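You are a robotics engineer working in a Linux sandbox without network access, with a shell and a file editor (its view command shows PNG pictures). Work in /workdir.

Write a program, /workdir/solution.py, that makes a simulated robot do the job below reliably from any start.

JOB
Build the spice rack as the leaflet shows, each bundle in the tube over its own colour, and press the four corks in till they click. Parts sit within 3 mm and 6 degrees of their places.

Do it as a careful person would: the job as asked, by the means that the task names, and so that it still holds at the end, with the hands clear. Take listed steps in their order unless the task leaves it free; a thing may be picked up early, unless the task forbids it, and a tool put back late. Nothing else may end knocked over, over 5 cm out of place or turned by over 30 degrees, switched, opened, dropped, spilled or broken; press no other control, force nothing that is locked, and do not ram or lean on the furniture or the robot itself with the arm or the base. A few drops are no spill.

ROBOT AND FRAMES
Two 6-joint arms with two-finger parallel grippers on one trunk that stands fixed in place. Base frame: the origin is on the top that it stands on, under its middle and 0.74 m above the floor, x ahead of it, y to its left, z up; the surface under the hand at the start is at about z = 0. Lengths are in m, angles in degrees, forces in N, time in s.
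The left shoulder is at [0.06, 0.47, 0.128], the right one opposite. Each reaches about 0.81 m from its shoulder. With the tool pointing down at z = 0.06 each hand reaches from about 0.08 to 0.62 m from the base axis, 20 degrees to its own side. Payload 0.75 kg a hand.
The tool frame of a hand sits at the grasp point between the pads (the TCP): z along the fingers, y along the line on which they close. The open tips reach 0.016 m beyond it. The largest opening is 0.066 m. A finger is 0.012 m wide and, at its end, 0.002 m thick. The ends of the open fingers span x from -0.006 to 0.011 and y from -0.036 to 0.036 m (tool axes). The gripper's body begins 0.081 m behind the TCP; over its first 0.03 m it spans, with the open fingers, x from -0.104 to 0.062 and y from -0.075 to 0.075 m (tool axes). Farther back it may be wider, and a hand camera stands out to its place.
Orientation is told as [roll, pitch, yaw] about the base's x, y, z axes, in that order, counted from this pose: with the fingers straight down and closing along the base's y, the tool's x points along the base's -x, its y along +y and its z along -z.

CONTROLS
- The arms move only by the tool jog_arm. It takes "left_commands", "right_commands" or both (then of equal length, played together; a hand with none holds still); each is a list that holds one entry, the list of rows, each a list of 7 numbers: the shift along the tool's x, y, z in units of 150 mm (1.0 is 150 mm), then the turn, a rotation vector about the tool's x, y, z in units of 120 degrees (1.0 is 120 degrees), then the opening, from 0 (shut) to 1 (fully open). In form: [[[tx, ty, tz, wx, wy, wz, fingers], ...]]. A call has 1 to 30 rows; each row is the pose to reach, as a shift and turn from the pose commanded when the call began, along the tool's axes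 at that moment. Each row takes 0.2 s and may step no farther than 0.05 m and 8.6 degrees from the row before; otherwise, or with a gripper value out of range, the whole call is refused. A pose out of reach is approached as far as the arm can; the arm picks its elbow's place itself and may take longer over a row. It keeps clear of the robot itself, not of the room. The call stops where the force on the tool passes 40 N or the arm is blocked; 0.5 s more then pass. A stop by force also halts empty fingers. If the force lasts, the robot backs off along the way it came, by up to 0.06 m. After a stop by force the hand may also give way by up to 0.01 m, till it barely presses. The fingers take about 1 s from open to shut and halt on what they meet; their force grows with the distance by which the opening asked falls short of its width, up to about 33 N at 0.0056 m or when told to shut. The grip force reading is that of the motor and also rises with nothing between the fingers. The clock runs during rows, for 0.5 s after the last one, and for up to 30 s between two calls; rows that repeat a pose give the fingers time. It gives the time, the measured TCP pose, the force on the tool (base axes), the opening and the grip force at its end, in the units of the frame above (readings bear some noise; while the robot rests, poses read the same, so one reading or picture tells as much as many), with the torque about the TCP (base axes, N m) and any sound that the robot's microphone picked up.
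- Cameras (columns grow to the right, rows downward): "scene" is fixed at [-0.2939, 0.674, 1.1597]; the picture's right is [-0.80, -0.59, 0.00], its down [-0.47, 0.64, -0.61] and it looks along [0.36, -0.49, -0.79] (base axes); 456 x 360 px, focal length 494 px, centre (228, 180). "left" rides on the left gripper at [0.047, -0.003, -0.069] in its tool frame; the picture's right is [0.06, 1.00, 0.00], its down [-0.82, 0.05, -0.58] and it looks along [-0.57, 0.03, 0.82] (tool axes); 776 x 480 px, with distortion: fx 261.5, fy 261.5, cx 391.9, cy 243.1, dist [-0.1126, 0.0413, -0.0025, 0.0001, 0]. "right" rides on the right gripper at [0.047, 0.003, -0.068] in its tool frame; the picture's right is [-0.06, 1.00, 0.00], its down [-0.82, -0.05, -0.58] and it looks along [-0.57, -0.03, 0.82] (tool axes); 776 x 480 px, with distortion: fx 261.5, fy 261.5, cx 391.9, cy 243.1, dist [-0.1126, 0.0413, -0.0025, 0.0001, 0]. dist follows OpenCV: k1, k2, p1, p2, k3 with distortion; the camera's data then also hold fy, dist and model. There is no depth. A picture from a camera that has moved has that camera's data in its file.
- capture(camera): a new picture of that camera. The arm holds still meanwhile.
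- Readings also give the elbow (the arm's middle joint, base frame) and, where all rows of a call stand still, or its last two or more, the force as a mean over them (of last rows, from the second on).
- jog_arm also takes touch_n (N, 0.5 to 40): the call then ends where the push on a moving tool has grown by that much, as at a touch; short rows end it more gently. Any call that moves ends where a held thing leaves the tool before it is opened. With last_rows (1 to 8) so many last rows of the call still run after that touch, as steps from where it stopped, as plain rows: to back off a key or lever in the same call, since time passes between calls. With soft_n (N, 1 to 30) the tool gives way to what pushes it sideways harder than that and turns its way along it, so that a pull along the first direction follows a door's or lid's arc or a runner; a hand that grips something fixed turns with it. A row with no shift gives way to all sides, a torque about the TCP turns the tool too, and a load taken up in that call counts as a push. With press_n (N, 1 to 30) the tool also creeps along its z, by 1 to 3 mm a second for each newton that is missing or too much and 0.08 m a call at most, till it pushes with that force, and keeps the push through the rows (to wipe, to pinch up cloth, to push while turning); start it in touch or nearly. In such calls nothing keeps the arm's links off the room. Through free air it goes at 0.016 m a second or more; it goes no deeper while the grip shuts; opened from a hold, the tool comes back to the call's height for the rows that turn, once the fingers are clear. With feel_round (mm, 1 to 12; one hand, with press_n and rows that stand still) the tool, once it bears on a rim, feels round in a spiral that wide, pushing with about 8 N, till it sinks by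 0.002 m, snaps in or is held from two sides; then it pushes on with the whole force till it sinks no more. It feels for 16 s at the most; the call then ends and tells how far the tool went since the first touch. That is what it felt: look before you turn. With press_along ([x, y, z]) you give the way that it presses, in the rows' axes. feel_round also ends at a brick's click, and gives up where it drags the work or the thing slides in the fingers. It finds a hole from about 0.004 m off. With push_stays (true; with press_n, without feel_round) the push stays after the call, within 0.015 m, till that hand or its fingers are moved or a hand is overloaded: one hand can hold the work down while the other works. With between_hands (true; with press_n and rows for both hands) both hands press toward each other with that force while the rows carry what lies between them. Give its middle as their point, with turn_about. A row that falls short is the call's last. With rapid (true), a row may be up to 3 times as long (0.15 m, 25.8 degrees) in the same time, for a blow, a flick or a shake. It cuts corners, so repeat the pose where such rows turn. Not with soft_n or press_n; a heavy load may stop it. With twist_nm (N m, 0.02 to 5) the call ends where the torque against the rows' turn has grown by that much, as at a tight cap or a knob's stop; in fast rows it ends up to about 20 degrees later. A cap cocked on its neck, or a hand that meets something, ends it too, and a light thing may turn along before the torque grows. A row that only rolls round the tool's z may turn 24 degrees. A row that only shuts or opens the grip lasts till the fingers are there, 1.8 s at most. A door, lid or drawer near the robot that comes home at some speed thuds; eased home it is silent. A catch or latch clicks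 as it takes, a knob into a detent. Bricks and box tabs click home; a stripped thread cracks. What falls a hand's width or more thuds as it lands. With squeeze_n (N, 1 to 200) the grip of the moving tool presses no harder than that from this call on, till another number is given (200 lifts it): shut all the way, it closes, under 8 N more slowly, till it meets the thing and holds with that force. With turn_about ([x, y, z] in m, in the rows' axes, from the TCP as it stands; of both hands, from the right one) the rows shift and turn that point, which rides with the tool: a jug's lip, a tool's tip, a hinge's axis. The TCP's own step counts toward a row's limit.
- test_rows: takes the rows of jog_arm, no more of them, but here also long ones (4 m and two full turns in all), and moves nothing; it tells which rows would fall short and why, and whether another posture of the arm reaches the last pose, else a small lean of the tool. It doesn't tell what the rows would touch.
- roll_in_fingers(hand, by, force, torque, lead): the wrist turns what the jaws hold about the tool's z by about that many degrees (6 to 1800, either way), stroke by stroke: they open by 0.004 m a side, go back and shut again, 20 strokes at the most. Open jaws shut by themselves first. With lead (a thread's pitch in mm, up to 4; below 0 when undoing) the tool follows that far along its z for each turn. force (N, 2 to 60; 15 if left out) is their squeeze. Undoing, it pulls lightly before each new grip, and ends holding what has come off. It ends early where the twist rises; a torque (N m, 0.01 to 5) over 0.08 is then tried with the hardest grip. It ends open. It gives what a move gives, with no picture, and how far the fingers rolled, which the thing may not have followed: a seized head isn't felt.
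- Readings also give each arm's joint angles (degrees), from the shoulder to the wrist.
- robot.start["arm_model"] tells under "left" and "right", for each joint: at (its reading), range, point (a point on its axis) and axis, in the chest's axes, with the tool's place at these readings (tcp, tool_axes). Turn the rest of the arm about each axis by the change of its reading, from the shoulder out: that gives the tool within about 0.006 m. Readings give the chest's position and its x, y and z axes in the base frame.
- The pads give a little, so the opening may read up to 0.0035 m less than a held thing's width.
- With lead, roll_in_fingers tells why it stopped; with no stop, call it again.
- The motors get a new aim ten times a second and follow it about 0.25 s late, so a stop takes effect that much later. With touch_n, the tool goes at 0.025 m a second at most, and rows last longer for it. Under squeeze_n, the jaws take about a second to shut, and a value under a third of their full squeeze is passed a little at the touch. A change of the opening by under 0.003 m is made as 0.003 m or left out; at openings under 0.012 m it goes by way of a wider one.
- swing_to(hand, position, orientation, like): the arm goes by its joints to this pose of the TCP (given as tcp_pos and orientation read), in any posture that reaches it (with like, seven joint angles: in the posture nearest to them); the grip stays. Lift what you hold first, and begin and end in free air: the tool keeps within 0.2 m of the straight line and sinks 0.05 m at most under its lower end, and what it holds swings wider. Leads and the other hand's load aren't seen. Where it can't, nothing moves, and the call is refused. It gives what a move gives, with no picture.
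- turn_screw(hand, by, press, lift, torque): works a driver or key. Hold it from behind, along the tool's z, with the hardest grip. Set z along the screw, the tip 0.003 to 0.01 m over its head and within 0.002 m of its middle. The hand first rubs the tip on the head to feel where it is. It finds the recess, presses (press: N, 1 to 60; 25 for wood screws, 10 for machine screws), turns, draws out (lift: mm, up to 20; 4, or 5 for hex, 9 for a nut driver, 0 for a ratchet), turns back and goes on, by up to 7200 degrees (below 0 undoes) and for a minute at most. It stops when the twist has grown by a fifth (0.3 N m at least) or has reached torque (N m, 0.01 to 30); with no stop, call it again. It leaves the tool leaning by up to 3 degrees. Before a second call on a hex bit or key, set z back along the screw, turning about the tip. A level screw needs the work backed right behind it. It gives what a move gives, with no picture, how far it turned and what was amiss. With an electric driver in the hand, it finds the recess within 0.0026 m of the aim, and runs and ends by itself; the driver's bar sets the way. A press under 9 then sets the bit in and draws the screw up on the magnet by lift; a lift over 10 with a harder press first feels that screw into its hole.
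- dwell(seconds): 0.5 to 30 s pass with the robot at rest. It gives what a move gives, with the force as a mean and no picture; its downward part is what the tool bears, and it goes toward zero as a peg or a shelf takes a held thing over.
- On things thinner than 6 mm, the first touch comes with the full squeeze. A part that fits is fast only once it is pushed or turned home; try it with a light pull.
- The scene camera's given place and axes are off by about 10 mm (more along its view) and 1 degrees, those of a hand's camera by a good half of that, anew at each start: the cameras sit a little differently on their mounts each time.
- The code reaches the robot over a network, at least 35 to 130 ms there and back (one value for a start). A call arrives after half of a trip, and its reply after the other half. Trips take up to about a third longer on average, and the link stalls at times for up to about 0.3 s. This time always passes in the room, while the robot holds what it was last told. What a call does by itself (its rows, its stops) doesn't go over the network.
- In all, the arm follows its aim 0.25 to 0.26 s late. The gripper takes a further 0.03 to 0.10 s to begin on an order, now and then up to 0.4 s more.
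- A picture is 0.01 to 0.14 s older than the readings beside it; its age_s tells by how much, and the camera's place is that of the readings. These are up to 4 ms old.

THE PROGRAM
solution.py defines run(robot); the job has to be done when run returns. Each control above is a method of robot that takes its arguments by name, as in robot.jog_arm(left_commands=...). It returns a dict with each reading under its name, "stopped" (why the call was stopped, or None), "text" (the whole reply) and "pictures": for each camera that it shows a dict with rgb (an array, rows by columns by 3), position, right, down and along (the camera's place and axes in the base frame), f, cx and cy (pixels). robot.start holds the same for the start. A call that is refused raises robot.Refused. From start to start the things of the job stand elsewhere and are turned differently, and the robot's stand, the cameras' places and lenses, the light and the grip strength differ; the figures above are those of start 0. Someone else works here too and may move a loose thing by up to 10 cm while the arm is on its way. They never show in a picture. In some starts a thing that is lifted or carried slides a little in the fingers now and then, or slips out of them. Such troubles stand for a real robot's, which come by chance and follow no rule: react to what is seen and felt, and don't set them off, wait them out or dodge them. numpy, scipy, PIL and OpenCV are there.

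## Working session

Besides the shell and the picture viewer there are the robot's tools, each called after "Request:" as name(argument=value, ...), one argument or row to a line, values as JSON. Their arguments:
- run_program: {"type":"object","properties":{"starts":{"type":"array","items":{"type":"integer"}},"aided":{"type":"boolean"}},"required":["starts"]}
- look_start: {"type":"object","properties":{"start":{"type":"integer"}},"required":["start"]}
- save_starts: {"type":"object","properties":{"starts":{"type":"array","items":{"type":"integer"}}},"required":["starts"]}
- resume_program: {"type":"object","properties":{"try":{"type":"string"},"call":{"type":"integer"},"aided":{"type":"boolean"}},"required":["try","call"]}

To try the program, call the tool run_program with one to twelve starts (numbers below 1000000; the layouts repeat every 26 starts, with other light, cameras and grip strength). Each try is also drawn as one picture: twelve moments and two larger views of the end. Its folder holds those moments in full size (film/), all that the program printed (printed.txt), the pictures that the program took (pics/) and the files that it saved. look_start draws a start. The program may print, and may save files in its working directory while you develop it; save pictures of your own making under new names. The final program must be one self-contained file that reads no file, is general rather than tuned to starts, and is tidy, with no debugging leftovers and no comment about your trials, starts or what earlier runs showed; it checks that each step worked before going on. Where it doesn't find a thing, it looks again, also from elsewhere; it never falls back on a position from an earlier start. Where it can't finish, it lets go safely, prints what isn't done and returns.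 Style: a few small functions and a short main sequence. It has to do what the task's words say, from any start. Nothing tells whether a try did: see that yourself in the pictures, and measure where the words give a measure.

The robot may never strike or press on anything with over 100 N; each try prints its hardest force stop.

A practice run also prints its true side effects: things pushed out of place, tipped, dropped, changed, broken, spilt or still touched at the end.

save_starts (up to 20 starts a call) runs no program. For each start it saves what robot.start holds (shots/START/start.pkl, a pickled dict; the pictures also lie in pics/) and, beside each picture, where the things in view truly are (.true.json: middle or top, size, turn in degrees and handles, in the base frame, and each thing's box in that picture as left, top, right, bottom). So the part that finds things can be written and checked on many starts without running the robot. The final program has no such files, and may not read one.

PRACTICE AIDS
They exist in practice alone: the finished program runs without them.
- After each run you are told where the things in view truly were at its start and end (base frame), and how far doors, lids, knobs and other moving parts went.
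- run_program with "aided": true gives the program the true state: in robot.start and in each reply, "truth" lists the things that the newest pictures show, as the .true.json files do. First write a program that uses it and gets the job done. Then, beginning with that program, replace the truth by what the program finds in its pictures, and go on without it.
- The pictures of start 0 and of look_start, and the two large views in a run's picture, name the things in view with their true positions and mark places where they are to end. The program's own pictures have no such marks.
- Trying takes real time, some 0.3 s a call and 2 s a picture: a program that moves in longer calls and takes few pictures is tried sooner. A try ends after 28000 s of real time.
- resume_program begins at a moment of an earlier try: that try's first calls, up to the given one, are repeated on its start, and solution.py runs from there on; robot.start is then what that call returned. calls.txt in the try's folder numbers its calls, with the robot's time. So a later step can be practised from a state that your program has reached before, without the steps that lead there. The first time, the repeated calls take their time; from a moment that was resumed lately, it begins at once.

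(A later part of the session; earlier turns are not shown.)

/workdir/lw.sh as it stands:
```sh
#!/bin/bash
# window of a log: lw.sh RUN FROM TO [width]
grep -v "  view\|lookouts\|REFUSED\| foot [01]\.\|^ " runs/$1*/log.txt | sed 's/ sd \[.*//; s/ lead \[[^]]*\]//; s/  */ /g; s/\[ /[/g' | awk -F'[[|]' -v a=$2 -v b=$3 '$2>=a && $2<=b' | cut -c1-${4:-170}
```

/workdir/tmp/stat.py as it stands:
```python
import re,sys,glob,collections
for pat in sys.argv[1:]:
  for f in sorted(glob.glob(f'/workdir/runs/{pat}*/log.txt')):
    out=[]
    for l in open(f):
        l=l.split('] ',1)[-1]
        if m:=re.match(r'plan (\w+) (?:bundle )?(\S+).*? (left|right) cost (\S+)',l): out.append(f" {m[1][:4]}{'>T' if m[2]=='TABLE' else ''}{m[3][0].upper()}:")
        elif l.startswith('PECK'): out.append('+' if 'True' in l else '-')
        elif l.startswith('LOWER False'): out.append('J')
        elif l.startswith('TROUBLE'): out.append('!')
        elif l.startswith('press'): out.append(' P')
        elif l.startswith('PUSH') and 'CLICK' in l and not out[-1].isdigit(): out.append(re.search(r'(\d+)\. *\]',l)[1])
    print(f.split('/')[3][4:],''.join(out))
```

Request:
run_program(
  starts=[4,5,6,7,8,9,10,11],
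  aided=true,
)

```text
start 4: the program ran to its end; ended at 1294 s after 789 calls; force stops 0; side effects: rack cork2 is still touched; picture: runs/044_start4/film.png
truly, at the start (base frame, m): basalt foot middle [0.351, -0.033, 0.017], turned -159.0 degrees; rack post middle [0.266, 0.253, 0.011], turned -29.0 degrees; rack post middle [0.229, -0.43, 0.011], turned 86.0 degrees; rack rail middle [0.317, 0.122, 0.008], turned -176.0 degrees; spice tube middle [0.259, -0.335, 0.013], turned 88.0 degrees; spice tube middle [0.265, -0.29, 0.013], turned 90.0 degrees; spice tube middle [0.353, -0.192, 0.013], turned 91.0 degrees; spice tube middle [0.445, -0.33, 0.013], turned 90.0 degrees; vanilla bundle middle [0.22, -0.383, 0.008], turned 89.0 degrees; cinnamon bundle middle [0.435, -0.24, 0.008], turned 90.0 degrees; lemongrass bundle middle [0.429, -0.275, 0.008], turned 90.0 degrees; vetiver bundle middle [0.451, -0.39, 0.008], turned 101.0 degrees; tube cork middle [0.38, -0.508, 0.013], turned -136.0 degrees; tube cork middle [0.588, -0.421, 0.013], turned 157.0 degrees; tube cork middle [0.221, -0.222, 0.013], turned 75.0 degrees; tube cork middle [0.298, 0.369, 0.013], turned 149.0 degrees
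truly, at the end (base frame, m): basalt foot middle [0.351, -0.033, 0.017], turned -159.0 degrees; rack post middle [0.453, 0.007, 0.063], turned 93.0 degrees; rack post middle [0.248, -0.072, 0.063], turned 53.0 degrees; rack rail middle [0.351, -0.033, 0.101], turned -159.0 degrees; spice tube middle [0.329, -0.041, 0.093], turned -168.0 degrees; spice tube middle [0.372, -0.024, 0.093], turned -172.0 degrees; spice tube middle [0.415, -0.008, 0.093], turned -152.0 degrees; spice tube middle [0.287, -0.057, 0.093], turned 168.0 degrees; vanilla bundle middle [0.416, -0.007, 0.085], turned -172.0 degrees; cinnamon bundle middle [0.373, -0.026, 0.085], turned 43.0 degrees; lemongrass bundle middle [0.328, -0.04, 0.085], turned 3.0 degrees; vetiver bundle middle [0.287, -0.056, 0.085], turned -144.0 degrees; tube cork middle [0.287, -0.057, 0.175], turned -35.0 degrees; tube cork middle [0.327, -0.522, 0.213], turned 155.0 degrees; tube cork middle [0.329, -0.041, 0.175], turned -87.0 degrees; tube cork middle [0.415, -0.008, 0.175], turned -85.0 degrees
Setback: the cork does not go in.
    ~~~~~~~~~~~~~~~~~^^^^^^^^
ValueError: <<run_path>.Part object at 0x7fcba2f75fd0> is not in list

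start 5: the program ran to its end; ended at 1577 s after 949 calls; force stops 1, the hardest at 40 N; side effects: none; picture: runs/044_start5/film.png
truly, at the start (base frame, m): basalt foot middle [0.298, -0.024, 0.017], turned -90.0 degrees; rack post middle [0.222, 0.263, 0.011], turned 19.0 degrees; rack post middle [0.231, -0.408, 0.011], turned -127.0 degrees; rack rail middle [0.328, 0.302, 0.008], turned 78.0 degrees; spice tube middle [0.215, -0.28, 0.013], turned 90.0 degrees; spice tube middle [0.215, -0.24, 0.013], turned 90.0 degrees; spice tube middle [0.2, -0.191, 0.013], turned 92.0 degrees; spice tube middle [0.395, -0.28, 0.013], turned 90.0 degrees; vanilla bundle middle [0.194, -0.326, 0.008], turned 82.0 degrees; cinnamon bundle middle [0.378, -0.2, 0.008], turned 91.0 degrees; lemongrass bundle middle [0.385, -0.236, 0.008], turned 88.0 degrees; vetiver bundle middle [0.384, -0.334, 0.008], turned 85.0 degrees; tube cork middle [0.32, -0.427, 0.013], turned 164.0 degrees; tube cork middle [0.49, -0.339, 0.013], turned 28.0 degrees; tube cork middle [0.404, 0.051, 0.013], turned 105.0 degrees; tube cork middle [0.213, 0.012, 0.013], turned -54.0 degrees
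truly, at the end (base frame, m): basalt foot middle [0.298, -0.024, 0.017], turned -90.0 degrees; rack post middle [0.297, 0.087, 0.063], turned 32.0 degrees; rack post middle [0.299, -0.134, 0.063], turned -11.0 degrees; rack rail middle [0.298, -0.023, 0.101], turned 91.0 degrees; spice tube middle [0.298, 0.0, 0.093], turned -130.0 degrees; spice tube middle [0.298, -0.046, 0.093], turned 128.0 degrees; spice tube middle [0.299, -0.092, 0.093], turned -122.0 degrees; spice tube middle [0.297, 0.046, 0.093], turned 126.0 degrees; vanilla bundle middle [0.296, 0.046, 0.085], turned 176.0 degrees; cinnamon bundle middle [0.296, 0.0, 0.085], turned 11.0 degrees; lemongrass bundle middle [0.297, -0.045, 0.085], turned -158.0 degrees; vetiver bundle middle [0.297, -0.091, 0.085], turned -13.0 degrees; tube cork middle [0.298, -0.046, 0.174], turned -141.0 degrees; tube cork middle [0.299, -0.092, 0.174], turned -44.0 degrees; tube cork middle [0.297, 0.046, 0.174], turned 177.0 degrees; tube cork middle [0.298, 0.0, 0.174], turned 38.0 degrees
Setback: the post is no longer where it lay.
Setback: the post cannot be made out in the fingers.
Setback: the tube is not in the fingers.
The rack is built and all four corks have clicked.

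start 6: the program ran to its end; ended at 1236 s after 786 calls; force stops 0; side effects: rack cork2 is still touched; picture: runs/044_start6/film.png
truly, at the start (base frame, m): basalt foot middle [0.329, -0.042, 0.017], turned -176.0 degrees; rack post middle [0.377, 0.283, 0.011], turned 0.0 degrees; rack post middle [0.213, -0.441, 0.011], turned -98.0 degrees; rack rail middle [0.195, 0.218, 0.008], turned -83.0 degrees; spice tube middle [0.265, -0.33, 0.013], turned 90.0 degrees; spice tube middle [0.302, -0.173, 0.013], turned 108.0 degrees; spice tube middle [0.221, -0.277, 0.013], turned 91.0 degrees; spice tube middle [0.458, -0.323, 0.013], turned 92.0 degrees; vanilla bundle middle [0.259, -0.37, 0.008], turned 89.0 degrees; cinnamon bundle middle [0.428, -0.246, 0.008], turned 92.0 degrees; lemongrass bundle middle [0.431, -0.282, 0.008], turned 89.0 degrees; vetiver bundle middle [0.446, -0.375, 0.008], turned 88.0 degrees; tube cork middle [0.389, -0.451, 0.013], turned 175.0 degrees; tube cork middle [0.559, -0.418, 0.013], turned 76.0 degrees; tube cork middle [0.275, 0.271, 0.013], turned 101.0 degrees; tube cork middle [0.345, 0.088, 0.013], turned 12.0 degrees
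truly, at the end (base frame, m): basalt foot middle [0.33, -0.034, 0.017], turned -172.0 degrees; rack post middle [0.439, -0.019, 0.063], turned -3.0 degrees; rack post middle [0.219, -0.048, 0.064], turned 87.0 degrees; rack rail middle [0.325, -0.031, 0.111], turned -171.0 degrees; spice tube middle [0.349, -0.028, 0.094], turned 172.0 degrees; spice tube middle [0.303, -0.035, 0.094], turned 177.0 degrees; spice tube middle [0.394, -0.022, 0.094], turned -155.0 degrees; spice tube middle [0.258, -0.042, 0.094], turned 100.0 degrees; vanilla bundle middle [0.394, -0.022, 0.086], turned -158.0 degrees; cinnamon bundle middle [0.349, -0.028, 0.086], turned 33.0 degrees; lemongrass bundle middle [0.303, -0.037, 0.086], turned 160.0 degrees; vetiver bundle middle [0.259, -0.042, 0.086], turned -22.0 degrees; tube cork middle [0.253, -0.04, 0.176], turned 116.0 degrees; tube cork middle [0.316, -0.519, 0.208], turned 112.0 degrees; tube cork middle [0.344, -0.025, 0.176], turned -83.0 degrees; tube cork middle [0.298, -0.033, 0.176], turned 83.0 degrees
Setback: the tube is no longer where it stood.
    ~~~~~~~~~~~~~~~~~^^^^^^^^
ValueError: <<run_path>.Part object at 0x7f5d7bcb85d0> is not in list

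start 7: the program ran to its end; ended at 1371 s after 837 calls; force stops 0; side effects: none; picture: runs/044_start7/film.png
truly, at the start (base frame, m): basalt foot middle [0.302, 0.035, 0.017], turned 23.0 degrees; rack post middle [0.339, 0.345, 0.011], turned 2.0 degrees; rack post middle [0.317, -0.335, 0.011], turned 105.0 degrees; rack rail middle [0.195, 0.383, 0.008], turned -90.0 degrees; spice tube middle [0.264, -0.237, 0.013], turned 90.0 degrees; spice tube middle [0.265, -0.19, 0.013], turned 90.0 degrees; spice tube middle [0.238, -0.12, 0.013], turned 91.0 degrees; spice tube middle [0.442, -0.236, 0.013], turned 95.0 degrees; vanilla bundle middle [0.263, -0.279, 0.008], turned 90.0 degrees; cinnamon bundle middle [0.432, -0.124, 0.008], turned 85.0 degrees; lemongrass bundle middle [0.435, -0.18, 0.008], turned 90.0 degrees; vetiver bundle middle [0.466, -0.297, 0.008], turned 98.0 degrees; tube cork middle [0.323, -0.481, 0.013], turned 144.0 degrees; tube cork middle [0.584, -0.283, 0.013], turned 110.0 degrees; tube cork middle [0.414, 0.224, 0.013], turned -114.0 degrees; tube cork middle [0.253, 0.25, 0.013], turned 154.0 degrees
truly, at the end (base frame, m): basalt foot middle [0.302, 0.035, 0.017], turned 23.0 degrees; rack post middle [0.404, 0.078, 0.063], turned 27.0 degrees; rack post middle [0.201, -0.008, 0.063], turned -177.0 degrees; rack rail middle [0.302, 0.035, 0.101], turned 23.0 degrees; spice tube middle [0.323, 0.043, 0.093], turned 169.0 degrees; spice tube middle [0.281, 0.026, 0.093], turned -168.0 degrees; spice tube middle [0.366, 0.062, 0.093], turned -158.0 degrees; spice tube middle [0.239, 0.008, 0.093], turned -174.0 degrees; vanilla bundle middle [0.239, 0.006, 0.085], turned -127.0 degrees;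 cinnamon bundle middle [0.28, 0.028, 0.085], turned 41.0 degrees; lemongrass bundle middle [0.242, 0.148, 0.008], turned -158.0 degrees; vetiver bundle middle [0.313, 0.182, 0.008], turned 20.0 degrees; tube cork middle [0.281, 0.026, 0.174], turned 44.0 degrees; tube cork middle [0.239, 0.008, 0.174], turned 118.0 degrees; tube cork middle [0.366, 0.062, 0.174], turned -95.0 degrees; tube cork middle [0.323, 0.043, 0.174], turned -5.0 degrees
Setback: the vetiver bundle does not go in.
The rack is built and all four corks have clicked.

start 8: the program ran to its end; ended at 1417 s after 853 calls; force stops 3, the hardest at 40 N; side effects: none; picture: runs/044_start8/film.png
truly, at the start (base frame, m): basalt foot middle [0.381, -0.024, 0.017], turned -75.0 degrees; rack post middle [0.362, 0.303, 0.011], turned -20.0 degrees; rack post middle [0.279, -0.419, 0.011], turned 120.0 degrees; rack rail middle [0.224, 0.07, 0.008], turned -106.0 degrees; spice tube middle [0.217, -0.285, 0.013], turned 91.0 degrees; spice tube middle [0.265, -0.24, 0.013], turned 90.0 degrees; spice tube middle [0.241, -0.194, 0.013], turned 89.0 degrees; spice tube middle [0.443, -0.288, 0.013], turned 91.0 degrees; vanilla bundle middle [0.201, -0.341, 0.008], turned 105.0 degrees; cinnamon bundle middle [0.435, -0.19, 0.008], turned 90.0 degrees; lemongrass bundle middle [0.436, -0.231, 0.008], turned 94.0 degrees; vetiver bundle middle [0.415, -0.33, 0.008], turned 90.0 degrees; tube cork middle [0.511, -0.392, 0.013], turned 63.0 degrees; tube cork middle [0.553, -0.287, 0.013], turned -90.0 degrees; tube cork middle [0.392, 0.174, 0.013], turned -143.0 degrees; tube cork middle [0.336, 0.178, 0.013], turned 24.0 degrees
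truly, at the end (base frame, m): basalt foot middle [0.381, -0.024, 0.017], turned -75.0 degrees; rack post middle [0.352, 0.082, 0.063], turned 49.0 degrees; rack post middle [0.411, -0.13, 0.063], turned -40.0 degrees; rack rail middle [0.382, -0.024, 0.101], turned -75.0 degrees; spice tube middle [0.4, -0.09, 0.093], turned -140.0 degrees; spice tube middle [0.388, -0.046, 0.093], turned 125.0 degrees; spice tube middle [0.375, -0.003, 0.093], turned 120.0 degrees; spice tube middle [0.363, 0.042, 0.093], turned 103.0 degrees; vanilla bundle middle [0.365, 0.042, 0.085], turned 139.0 degrees; cinnamon bundle middle [0.376, -0.004, 0.085], turned -33.0 degrees; lemongrass bundle middle [0.389, -0.046, 0.085], turned -95.0 degrees; vetiver bundle middle [0.401, -0.09, 0.085], turned -142.0 degrees; tube cork middle [0.388, -0.046, 0.174], turned -35.0 degrees; tube cork middle [0.4, -0.09, 0.174], turned -156.0 degrees; tube cork middle [0.375, -0.002, 0.174], turned -63.0 degrees; tube cork middle [0.363, 0.042, 0.174], turned 41.0 degrees
The rack is built and all four corks have clicked.

start 9: the program ran to its end; ended at 1275 s after 762 calls; force stops 0; side effects: none; picture: runs/044_start9/film.png
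truly, at the start (base frame, m): basalt foot middle [0.294, 0.066, 0.017], turned 85.0 degrees; rack post middle [0.371, 0.423, 0.011], turned -17.0 degrees; rack post middle [0.23, -0.297, 0.011], turned -119.0 degrees; rack rail middle [0.21, 0.445, 0.008], turned -90.0 degrees; spice tube middle [0.265, -0.18, 0.013], turned 90.0 degrees; spice tube middle [0.265, -0.14, 0.013], turned 90.0 degrees; spice tube middle [0.265, -0.1, 0.013], turned 90.0 degrees; spice tube middle [0.444, -0.19, 0.013], turned 88.0 degrees; vanilla bundle middle [0.261, -0.221, 0.008], turned 93.0 degrees; cinnamon bundle middle [0.432, -0.075, 0.008], turned 87.0 degrees; lemongrass bundle middle [0.438, -0.129, 0.008], turned 90.0 degrees; vetiver bundle middle [0.433, -0.232, 0.008], turned 89.0 degrees; tube cork middle [0.357, -0.34, 0.013], turned -166.0 degrees; tube cork middle [0.573, -0.236, 0.013], turned -3.0 degrees; tube cork middle [0.401, 0.005, 0.013], turned -142.0 degrees; tube cork middle [0.325, 0.239, 0.013], turned -87.0 degrees
truly, at the end (base frame, m): basalt foot middle [0.294, 0.066, 0.017], turned 85.0 degrees; rack post middle [0.304, 0.176, 0.063], turned -37.0 degrees; rack post middle [0.284, -0.043, 0.063], turned -26.0 degrees; rack rail middle [0.294, 0.066, 0.101], turned -95.0 degrees; spice tube middle [0.296, 0.09, 0.093], turned -169.0 degrees; spice tube middle [0.292, 0.044, 0.093], turned -114.0 degrees; spice tube middle [0.287, -0.002, 0.093], turned -138.0 degrees; spice tube middle [0.3, 0.135, 0.093], turned 129.0 degrees; vanilla bundle middle [0.29, -0.002, 0.085], turned 67.0 degrees; cinnamon bundle middle [0.294, 0.044, 0.085], turned -158.0 degrees; lemongrass bundle middle [0.296, 0.088, 0.085], turned -43.0 degrees; vetiver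 bundle middle [0.299, 0.133, 0.085], turned -29.0 degrees; tube cork middle [0.287, -0.002, 0.174], turned 19.0 degrees; tube cork middle [0.296, 0.09, 0.174], turned 32.0 degrees; tube cork middle [0.3, 0.135, 0.174], turned -54.0 degrees; tube cork middle [0.292, 0.044, 0.174], turned -61.0 degrees
Setback: the cork is no longer where it lay.
Setback: the cork is no longer where it lay.
The rack is built and all four corks have clicked.

start 10: the program ran to its end; ended at 1888 s after 1212 calls; force stops 0; side effects: none; picture: runs/044_start10/film.png
truly, at the start (base frame, m): basalt foot middle [0.391, -0.059, 0.017], turned -117.0 degrees; rack post middle [0.299, 0.19, 0.011], turned 2.0 degrees; rack post middle [0.274, -0.452, 0.011], turned 122.0 degrees; rack rail middle [0.203, 0.264, 0.008], turned -93.0 degrees; spice tube middle [0.261, -0.338, 0.013], turned 87.0 degrees; spice tube middle [0.265, -0.29, 0.013], turned 90.0 degrees; spice tube middle [0.196, -0.187, 0.013], turned 100.0 degrees; spice tube middle [0.448, -0.329, 0.013], turned 92.0 degrees; vanilla bundle middle [0.24, -0.387, 0.008], turned 93.0 degrees; cinnamon bundle middle [0.424, -0.232, 0.008], turned 79.0 degrees; lemongrass bundle middle [0.429, -0.282, 0.008], turned 90.0 degrees; vetiver bundle middle [0.412, -0.43, 0.008], turned 112.0 degrees; tube cork middle [0.254, -0.117, 0.013], turned -8.0 degrees; tube cork middle [0.544, -0.412, 0.013], turned -20.0 degrees; tube cork middle [0.369, 0.357, 0.013], turned -158.0 degrees; tube cork middle [0.405, 0.133, 0.013], turned 160.0 degrees
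truly, at the end (base frame, m): basalt foot middle [0.391, -0.059, 0.017], turned -117.0 degrees; rack post middle [0.383, -0.131, 0.044], turned 130.0 degrees; rack rail middle [0.39, -0.067, 0.1], turned -114.0 degrees; spice tube middle [0.4, -0.045, 0.094], turned -155.0 degrees; spice tube middle [0.419, -0.004, 0.094], turned -163.0 degrees; spice tube middle [0.189, -0.182, 0.013], turned 101.0 degrees; spice tube middle [0.237, 0.035, 0.013], turned 97.0 degrees; vanilla bundle middle [0.24, -0.387, 0.008], turned 93.0 degrees; cinnamon bundle middle [0.424, -0.232, 0.008], turned 79.0 degrees; lemongrass bundle middle [0.429, -0.282, 0.008], turned 90.0 degrees; vetiver bundle middle [0.412, -0.43, 0.008], turned 112.0 degrees; tube cork middle [0.254, -0.117, 0.013], turned -8.0 degrees; tube cork middle [0.544, -0.412, 0.013], turned -20.0 degrees; tube cork middle [0.369, 0.357, 0.013], turned -158.0 degrees; tube cork middle [0.405, 0.133, 0.013], turned 160.0 degrees
Setback: the rail is no longer where it stood.
Setback: the rail is no longer where it stood.
Setback: the rail is no longer where it stood.
Setback: the rail is no longer where it stood.
Setback: the rail is no longer where it stood.
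Setback: the rail is no longer where it stood.
Setback: the rail is no longer where it stood.
Setback: the rail is no longer where it stood.
Setback: the rail is no longer where it stood.
Setback: the tube could not be gripped.
Setback: the rail is no longer where it stood.
Setback: the rail is no longer where it stood.
Setback: the rail is no longer where it stood.
Not done: the rack still lacks tube, tube, vanilla bundle, cinnamon bundle, lemongrass bundle, vetiver bundle, cork, cork, cork, cork.

start 11: the program ran to its end; ended at 1340 s after 818 calls; force stops 0; side effects: none; picture: runs/044_start11/film.png
truly, at the start (base frame, m): basalt foot middle [0.327, 0.018, 0.017], turned -88.0 degrees; rack post middle [0.211, 0.338, 0.011], turned 30.0 degrees; rack post middle [0.256, -0.362, 0.011], turned -121.0 degrees; rack rail middle [0.407, 0.32, 0.008], turned 120.0 degrees; spice tube middle [0.212, -0.237, 0.013], turned 87.0 degrees; spice tube middle [0.265, -0.19, 0.013], turned 90.0 degrees; spice tube middle [0.265, -0.15, 0.013], turned 90.0 degrees; spice tube middle [0.461, -0.239, 0.013], turned 93.0 degrees; vanilla bundle middle [0.245, -0.289, 0.008], turned 93.0 degrees; cinnamon bundle middle [0.435, -0.14, 0.008], turned 90.0 degrees; lemongrass bundle middle [0.445, -0.182, 0.008], turned 97.0 degrees; vetiver bundle middle [0.45, -0.311, 0.008], turned 100.0 degrees; tube cork middle [0.367, -0.41, 0.013], turned -102.0 degrees; tube cork middle [0.586, -0.274, 0.013], turned 136.0 degrees; tube cork middle [0.256, 0.202, 0.013], turned 51.0 degrees; tube cork middle [0.483, 0.021, 0.013], turned 120.0 degrees
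truly, at the end (base frame, m): basalt foot middle [0.327, 0.018, 0.017], turned -88.0 degrees; rack post middle [0.322, 0.128, 0.063], turned -55.0 degrees; rack post middle [0.331, -0.092, 0.063], turned -11.0 degrees; rack rail middle [0.327, 0.018, 0.101], turned 92.0 degrees; spice tube middle [0.324, 0.087, 0.093], turned 106.0 degrees; spice tube middle [0.328, -0.006, 0.093], turned -145.0 degrees; spice tube middle [0.33, -0.051, 0.093], turned -165.0 degrees; spice tube middle [0.326, 0.04, 0.093], turned 113.0 degrees; vanilla bundle middle [0.323, 0.087, 0.085], turned 127.0 degrees; cinnamon bundle middle [0.325, 0.041, 0.085], turned 104.0 degrees; lemongrass bundle middle [0.327, -0.005, 0.085], turned -74.0 degrees; vetiver bundle middle [0.33, -0.049, 0.085], turned 46.0 degrees; tube cork middle [0.328, -0.006, 0.174], turned 95.0 degrees; tube cork middle [0.33, -0.051, 0.174], turned -168.0 degrees; tube cork middle [0.326, 0.04, 0.174], turned 62.0 degrees; tube cork middle [0.324, 0.087, 0.174], turned 107.0 degrees
The rack is built and all four corks have clicked.
```

```bash
cd /workdir && python tmp/stat.py 044; for s in 4 6; do tail -n 12 runs/044_start$s/log.txt | cut -c1-200; done
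```

```text
start10  postR:+ postL:+ rail>TL: railR:+ tubeR:++ tubeR:++ tubeR:+J-+J! tubeR:! tubeR:! tubeR:! tube>TR: tubeL:! tubeL:! tubeL:! tubeL:! tubeL:! tubeL:! tubeL:! tubeL:! tubeL:!
start11  postL:+ postR:-++-+J++ railL:+ tubeR:-++ tubeR:++ tube>TR: tubeR:--++ tube>TR: tubeR:-++ vaniR:+ vetiR:+ lemoR:+ cinnR:+ corkL:+ corkR:+ corkL:+ corkR:+ P12 P10 P10 P10
start4  postR:+ postL:+ rail>TL: railR:-+ tubeR:++ tubeR:++J++ tubeR:++ tubeR:++ vaniR:----+ vetiR:+ lemoR:+ cinnR:+ corkR:+ corkR:+ corkL:+ corkR:--------!
start5  postL:+ postR:! postR:! postR:+ railL:+ tubeR:++J++J++ tubeR:++ tube>TR:! tubeL:--++ tube>TR: tubeR:++ vaniR:----+ vetiR:+ cinn>TR: cinnR:+ lemo>TR: lemoR:+ corkR:+ corkR:+ corkR:+ corkL:+ P8 P14 P18 P6
start6  postR:+ postL:+ railL:-+ tubeR:++ tubeR:++ tube>TR: tubeR:++ tube>TR: tubeR:++ vaniR:-+ vetiR:+ lemoR:+ cinnR:+ corkR:+ corkL:+ corkL:+ corkR:-----+-!
start7  postL:-+ postR:+ railL:-+ tubeR:++ tubeR:+J++ tubeR:++ tubeR:++ vaniR:+ cinnR:+ lemoR:+ vetiR:--------! vetiR:+ corkR:+ corkL:+ corkL:+ corkR:+ P10 P6 P12 P8
start8  postL:+ postR:+ railR:-+ tubeR:++ tubeR:++ tubeR:++ tubeR:++ vaniR:-------+ vetiR:+ lemoR:------+ cinnR:----+ corkR:+ corkL:+ corkR:+ corkL:+ P18 P20 P10 P6
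start9  postL:+ postR:+ rail>TL: railL:+ tubeR:++ tube>TR: tubeR:++ tubeR:++ tubeR:++ vaniR:+ vetiR:+ lemoR:+ cinn>TR: cinnR:+ corkR:+ corkL:+ corkL:+ cork>TR:! cork>TR:! corkR:-+ P12 P12 P12 P14
    ~~~~~~^^^^^^^
  File "solution.py", line 1546, in w
    if after: after(r,*a)
              ~~~~~^^^^^^
  File "solution.py", line 1558, in <lambda>
    _wrap('survey',True,lambda r,w:(say(' '.join(p.kind.name[:4]+'%.0f,%.0f'%tuple(p.middle[:2]*1000)+('/%.1f'%p.pose[2,2] if p.kind is CORK else '') for p in w.parts if not(p.home and w.setbacks))),_
                                                                                                                                                                                                       ~
  File "solution.py", line 1550, in _save
    pickle.dump(dict(arms=[{k:v for k,v in vars(a).items() if k not in('robot','load','reply','partner')} for a in world.arms],loads=[a.load and world.parts.index(a.load) for a in world.arms],
                                                                                                                                                 ~~~~~~~~~~~~~~~~~^^^^^^^^
ValueError: <<run_path>.Part object at 0x7fcba2f75fd0> is not in list

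    ~~~~~~^^^^^^^
  File "solution.py", line 1546, in w
    if after: after(r,*a)
              ~~~~~^^^^^^
  File "solution.py", line 1558, in <lambda>
    _wrap('survey',True,lambda r,w:(say(' '.join(p.kind.name[:4]+'%.0f,%.0f'%tuple(p.middle[:2]*1000)+('/%.1f'%p.pose[2,2] if p.kind is CORK else '') for p in w.parts if not(p.home and w.setbacks))),_
                                                                                                                                                                                                       ~
  File "solution.py", line 1550, in _save
    pickle.dump(dict(arms=[{k:v for k,v in vars(a).items() if k not in('robot','load','reply','partner')} for a in world.arms],loads=[a.load and world.parts.index(a.load) for a in world.arms],
                                                                                                                                                 ~~~~~~~~~~~~~~~~~^^^^^^^^
ValueError: <<run_path>.Part object at 0x7f5d7bcb85d0> is not in list
```

```bash
cd /workdir && grep -n "plan " runs/044_start7/log.txt | cut -c1-120; ./lw.sh 044_start7 385 500 190 | grep -v "glide\|eyes" | head -70
```

```text
7:[95|241] plan post 110 left cost 1.5 open 37 from [334.6 344.8  10.1] above [-35.   4. 117.  13.  69.  47.] toolz [ 6.
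51:[132|330] plan post -110 right cost 1.8 open 37 from [ 314.7 -336.1   10. ] above [ 24.  16. 103.   4.  90.   7.] too
83:[165|396] plan rail 0 left cost 2.4 open 62 from [190.4 382.6   7.5] above [-57. -11. 138.  16.  79.  26.] toolz [-4.
127:[201|476] plan tube 69 right cost 2.6 open 42 from [ 236.9 -121.    12.7] above [  48.   29.   83.   21.   90. -138.
163:[238|565] plan tube 23 right cost 3.8 open 42 from [ 261.4 -238.6   13. ] above [ 41.   6. 112.   0.  62.  41.] tool
213:[284|701] plan tube -23 right cost 3.1 open 42 from [ 262.8 -190.6   13. ] above [  39.   23.   92.   18.   89. -145
249:[324|808] plan tube -69 right cost 4.8 open 42 from [ 440.4 -237.4   12.9] above [  28.   33.   70.    0.   77. -157
288:[365|932] plan vanilla bundle -69 right cost 3.0 open 32 from [ 259.8 -280.5    7.6] above [  28.   17.  102.   13. 
323:[407|1012] plan cinnamon bundle -23 right cost 3.2 open 32 from [ 431.7 -123.5    7.6] above [ 60.  19.  99. -34.  5
357:[445|1080] plan lemongrass bundle 23 right cost 3.2 open 32 from [ 431.9 -180.4    7.6] above [ 54.   9. 114. -35.  
395:[483|1149] plan vetiver bundle 69 right cost 3.7 open 32 from [ 463.6 -297.4    7.6] above [ 28.   3. 117.  -7.  46.
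500:[613|1466] plan vetiver bundle 69 right cost 3.7 open 32 from [ 465.3 -297.7    7.6] above [ 28.   4. 117.  -8.  46.
539:[650|1580] plan cork -23 right cost 2.4 open 45 from [ 320.4 -482.1   14. ] above [ -4.  -1. 121.   2.  75.   7.] to
572:[684|1696] plan cork 23 left cost 2.5 open 45 from [250.5 249.1  14. ] above [ -57.    1.  118.   11.   72. -140.] t
604:[716|1780] plan cork 69 left cost 2.7 open 45 from [411.3 224.   14.1] above [-28.  20.  91. -15.  73. -71.] toolz [
636:[751|1851] plan cork -69 right cost 2.7 open 45 from [ 581.4 -283.5   14. ] above [ 10.  31.  76.  30.  59. 109.] to
[390|973] fit#83 vanilla bundle 0.59 d [-0.7 -0.5 -1.5] [-0.8 -0.9 -0.1] 59 59 59 59 59 35 39 37 33
[390|973] fit#84 tube 0.66 d [-0.6 1.3 0.4] [0.2 0.2 -0. ] 
[392|983] PECK vanilla bundle 103 True [-0. -1.5 -5.6]
[401|1003] LOWER True [0.1 -0.4 -2. ]
[407|1011] fit#87 vanilla bundle 0.41 d [0.3 -0.6 -0.1] [0.6 0.3 0. ] 
[407|1012] plan cinnamon bundle -23 right cost 3.2 open 32 from [431.7 -123.5 7.6] above [60. 19. 99. -34. 53. 83.] toolz [-5.4 6.8 -5. ] toolx [-3.1 3.9 8.7] grip [-10.3 -0. 128. ]
[413|1020] fit#88 cinnamon bundle 0.60 d [1.3 -1.3 0. ] [-0. 0. 0.4] 
[428|1047] fit#91 cinnamon bundle 0.73 d [-0.6 -0.7 0.4] [-0.6 -0.8 0.2] 73 73 73 73 72 41 47 41 44
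[428|1047] fit#92 tube 0.51 d [-1.2 1.3 0.8] [0. -0.2 -0. ] 
[430|1058] PECK cinnamon bundle 103 True [-0.8 -0.5 -4.1]
[439|1073] LOWER True [0.2 0.3 -1.1]
[445|1080] fit#95 cinnamon bundle 0.39 d [-0.3 -0.4 -0.3] [-0. -0.1 -0. ] 
[445|1080] plan lemongrass bundle 23 right cost 3.2 open 32 from [431.9 -180.4 7.6] above [54. 9. 114. -35. 44. 77.] toolz [-3.4 8. -5. ] toolx [-2. 4.6 8.7] grip [-10.3 -0. 128. ]
[450|1086] fit#96 lemongrass bundle 0.30 d [1.6 -0.7 0. ] [-0. 0. 0.1] 
[464|1111] fit#99 lemongrass bundle 0.51 d [18.7 -33.8 6.2] [-16.5 -10.1 1.2] 43 45 42 41 41 28 51 34 51
[464|1111] fit#100 tube 0.46 d [-1.5 0.2 1.6] [0.4 -0.2 0. ] 
[467|1121] PECK lemongrass bundle 103 True [1.1 0.1 -5.5]
[477|1141] LOWER True [-0.9 1.4 1.1]
[478|1143] jog_arm {} ['heard: thud']
[483|1148] fit#103 lemongrass bundle 0.47 d [-0.2 1.2 0.3] [-1.1 -0.3 0. ] 
[483|1149] plan vetiver bundle 69 right cost 3.7 open 32 from [463.6 -297.4 7.6] above [28. 3. 117. -7. 46. 25.] toolz [-3.8 8.9 -2.6] toolx [-1. 2.4 9.7] grip [-10.5 0. 124.8]
[487|1153] fit#104 vetiver bundle 0.44 d [0.1 -0.4 0. ] [0. -0. 0.1] 
```

```bash
cd /workdir && ./lw.sh 044_start7 483 652 190 | grep -v "glide\|eyes" | head -70; cat > tmp/sh.py <<'E'
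import sys,cv2,numpy as np
from PIL import Image
def sheet(ims,out='/workdir/tmp/m.png',W=1500):
    x=y=hh=0; pl=[]
    for im in ims:
        if x+im.shape[1]>W and x: x=0; y+=hh+3; hh=0
        pl.append((x,y,im)); x+=im.shape[1]+3; hh=max(hh,im.shape[0])
    S=Image.new('RGB',(W,y+hh))
    for x,y,im in pl: S.paste(Image.fromarray(im),(x,y))
    S.save(out)
run=sys.argv[1]
sheet([np.array(Image.open(f'/workdir/runs/{run}/fit{int(n):03d}.jpg' if n.isdigit() else f'/workdir/runs/{run}/{n}').convert('RGB')) for n in sys.argv[2:]])
E
python tmp/sh.py 044_start7 99 103 107 111 115; ls runs/044_start7 | head -5; ls runs/044_start7/pics | head
```

```text
[483|1148] fit#103 lemongrass bundle 0.47 d [-0.2 1.2 0.3] [-1.1 -0.3 0. ] 
[483|1149] plan vetiver bundle 69 right cost 3.7 open 32 from [463.6 -297.4 7.6] above [28. 3. 117. -7. 46. 25.] toolz [-3.8 8.9 -2.6] toolx [-1. 2.4 9.7] grip [-10.5 0. 124.8]
[487|1153] fit#104 vetiver bundle 0.44 d [0.1 -0.4 0. ] [0. -0. 0.1] 
[502|1176] fit#107 vetiver bundle 0.61 d [-2.1 12.6 0.9] [3.5 0.3 -0.1] 55 55 46 49 46 61 36 37 30
[502|1177] fit#108 tube 0.62 d [-1.3 0.4 0.7] [0.2 -0. 0. ] 
[504|1187] PECK vetiver bundle 103 False [-1. 0. -1.]
[509|1195] fit#111 vetiver bundle 0.58 d [0.6 -0.2 0.4] [-1.1 -0.7 -0. ] 57 58 47 48 46 36 47 32 39
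[509|1195] fit#112 tube 0.53 d [-1.2 0.5 0.3] [0.1 0. 0. ] 
[512|1211] PECK vetiver bundle 103 False [-0.6 -1.1 0.2]
[517|1218] fit#115 vetiver bundle 0.63 d [0.6 -1.2 -0.1] [-0.5 -0.1 -0.1] 62 63 49 42 43 49 44 31 50
[517|1218] fit#116 tube 0.65 d [-1.2 0. -0.2] [0.3 -0.2 -0. ] 
[519|1237] PECK vetiver bundle 103 False [-0.7 1.4 -0.1]
[524|1246] fit#119 vetiver bundle 0.56 d [2.1 -3.3 -0. ] [-1.3 -1. 0.1] 56 40 41 40 42 33 49 29 46
[524|1246] fit#120 tube 0.55 d [-1.5 1. 0.8] [0.1 -0.2 0. ] 
[527|1261] PECK vetiver bundle 103 False [-0.8 0.1 -0.9]
[532|1270] fit#123 vetiver bundle 0.61 d [0.3 -1.9 0.4] [-1.3 -0.3 -0.1] 60 60 52 61 51 38 47 33 57
[532|1270] fit#124 tube 0.53 d [-1.5 0.4 0.5] [0.2 0.1 0. ] 
[535|1289] PECK vetiver bundle 103 False [-1.7 0. 0.1]
[540|1298] fit#127 vetiver bundle 0.60 d [0.2 0.3 -1.2] [0.3 0.1 -0.1] 60 59 50 39 45 45 46 30 41
[540|1298] fit#128 tube 0.61 d [-1.2 0.4 0.3] [0.2 -0.2 0. ] 
[542|1315] PECK vetiver bundle 103 False [-3.1 2.4 -1.5]
[547|1325] fit#131 vetiver bundle 0.58 d [2.7 -4.9 1.1] [-1.7 -1.3 0.2] 56 38 58 31 45 34 45 26 54
[547|1325] fit#132 tube 0.58 d [-1.2 0.4 0.2] [0. -0.1 0. ] 
[550|1344] PECK vetiver bundle 103 False [-2. 3.1 -0.3]
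[555|1354] fit#135 vetiver bundle 0.63 d [1.4 -4.7 0.1] [-3.3 -0.7 -0.2] 52 63 42 38 43 35 52 29 51
[555|1354] fit#136 tube 0.61 d [-1.2 0.4 0.4] [0.2 -0. 0. ] 
[558|1374] PECK vetiver bundle 103 False [-1.3 -1.2 0.2]
[560|1378] TROUBLE the vetiver bundle does not go in
[560|1378] free_hands
[570|1397] follow_foot
[572|1400] survey
[613|1466] cork251,249/1.0 cork411,224/1.0 cork320,-482/1.0 cork581,-284/1.0 veti465,-298
[613|1466] plan vetiver bundle 69 right cost 3.7 open 32 from [465.3 -297.7 7.6] above [28. 4. 117. -8. 46. 26.] toolz [-3.8 8.9 -2.6] toolx [-1. 2.4 9.7] grip [-10.5 0. 124.8]
[616|1475] fit#137 vetiver bundle 0.52 d [-0.4 -0.3 0. ] [-0. 0. -0.] 
[632|1501] fit#140 vetiver bundle 0.60 d [11.2 -16.7 -1.7] [-6.6 -4.9 0.4] 44 40 45 47 50 40 60 43 53
[632|1501] fit#141 tube 0.51 d [-0.9 0. 1.3] [0.3 0.2 0. ] 
[634|1509] PECK vetiver bundle 103 True [-0.3 -0.5 -6.7]
[644|1535] LOWER True [-0.1 0.4 -1.8]
[645|1538] jog_arm {} ['heard: thud']
[650|1546] fit#144 vetiver bundle 0.35 d [-0.8 1.1 -0.2] [-1.3 -0.5 0. ] 
[650|1580] plan cork -23 right cost 2.4 open 45 from [320.4 -482.1 14. ] above [-4. -1. 121. 2. 75. 7.] toolz [0.3 2.6 -9.7] toolx [1.1 9.6 2.6] grip [-2.1 0. 28.7]
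calls.txt
film
film.png
fit001.jpg
fit001.pkl
000_left.json
000_left.png
000_right.json
000_right.png
000_scene.json
000_scene.png
003_left.json
003_left.png
006_left.json
006_left.png
```

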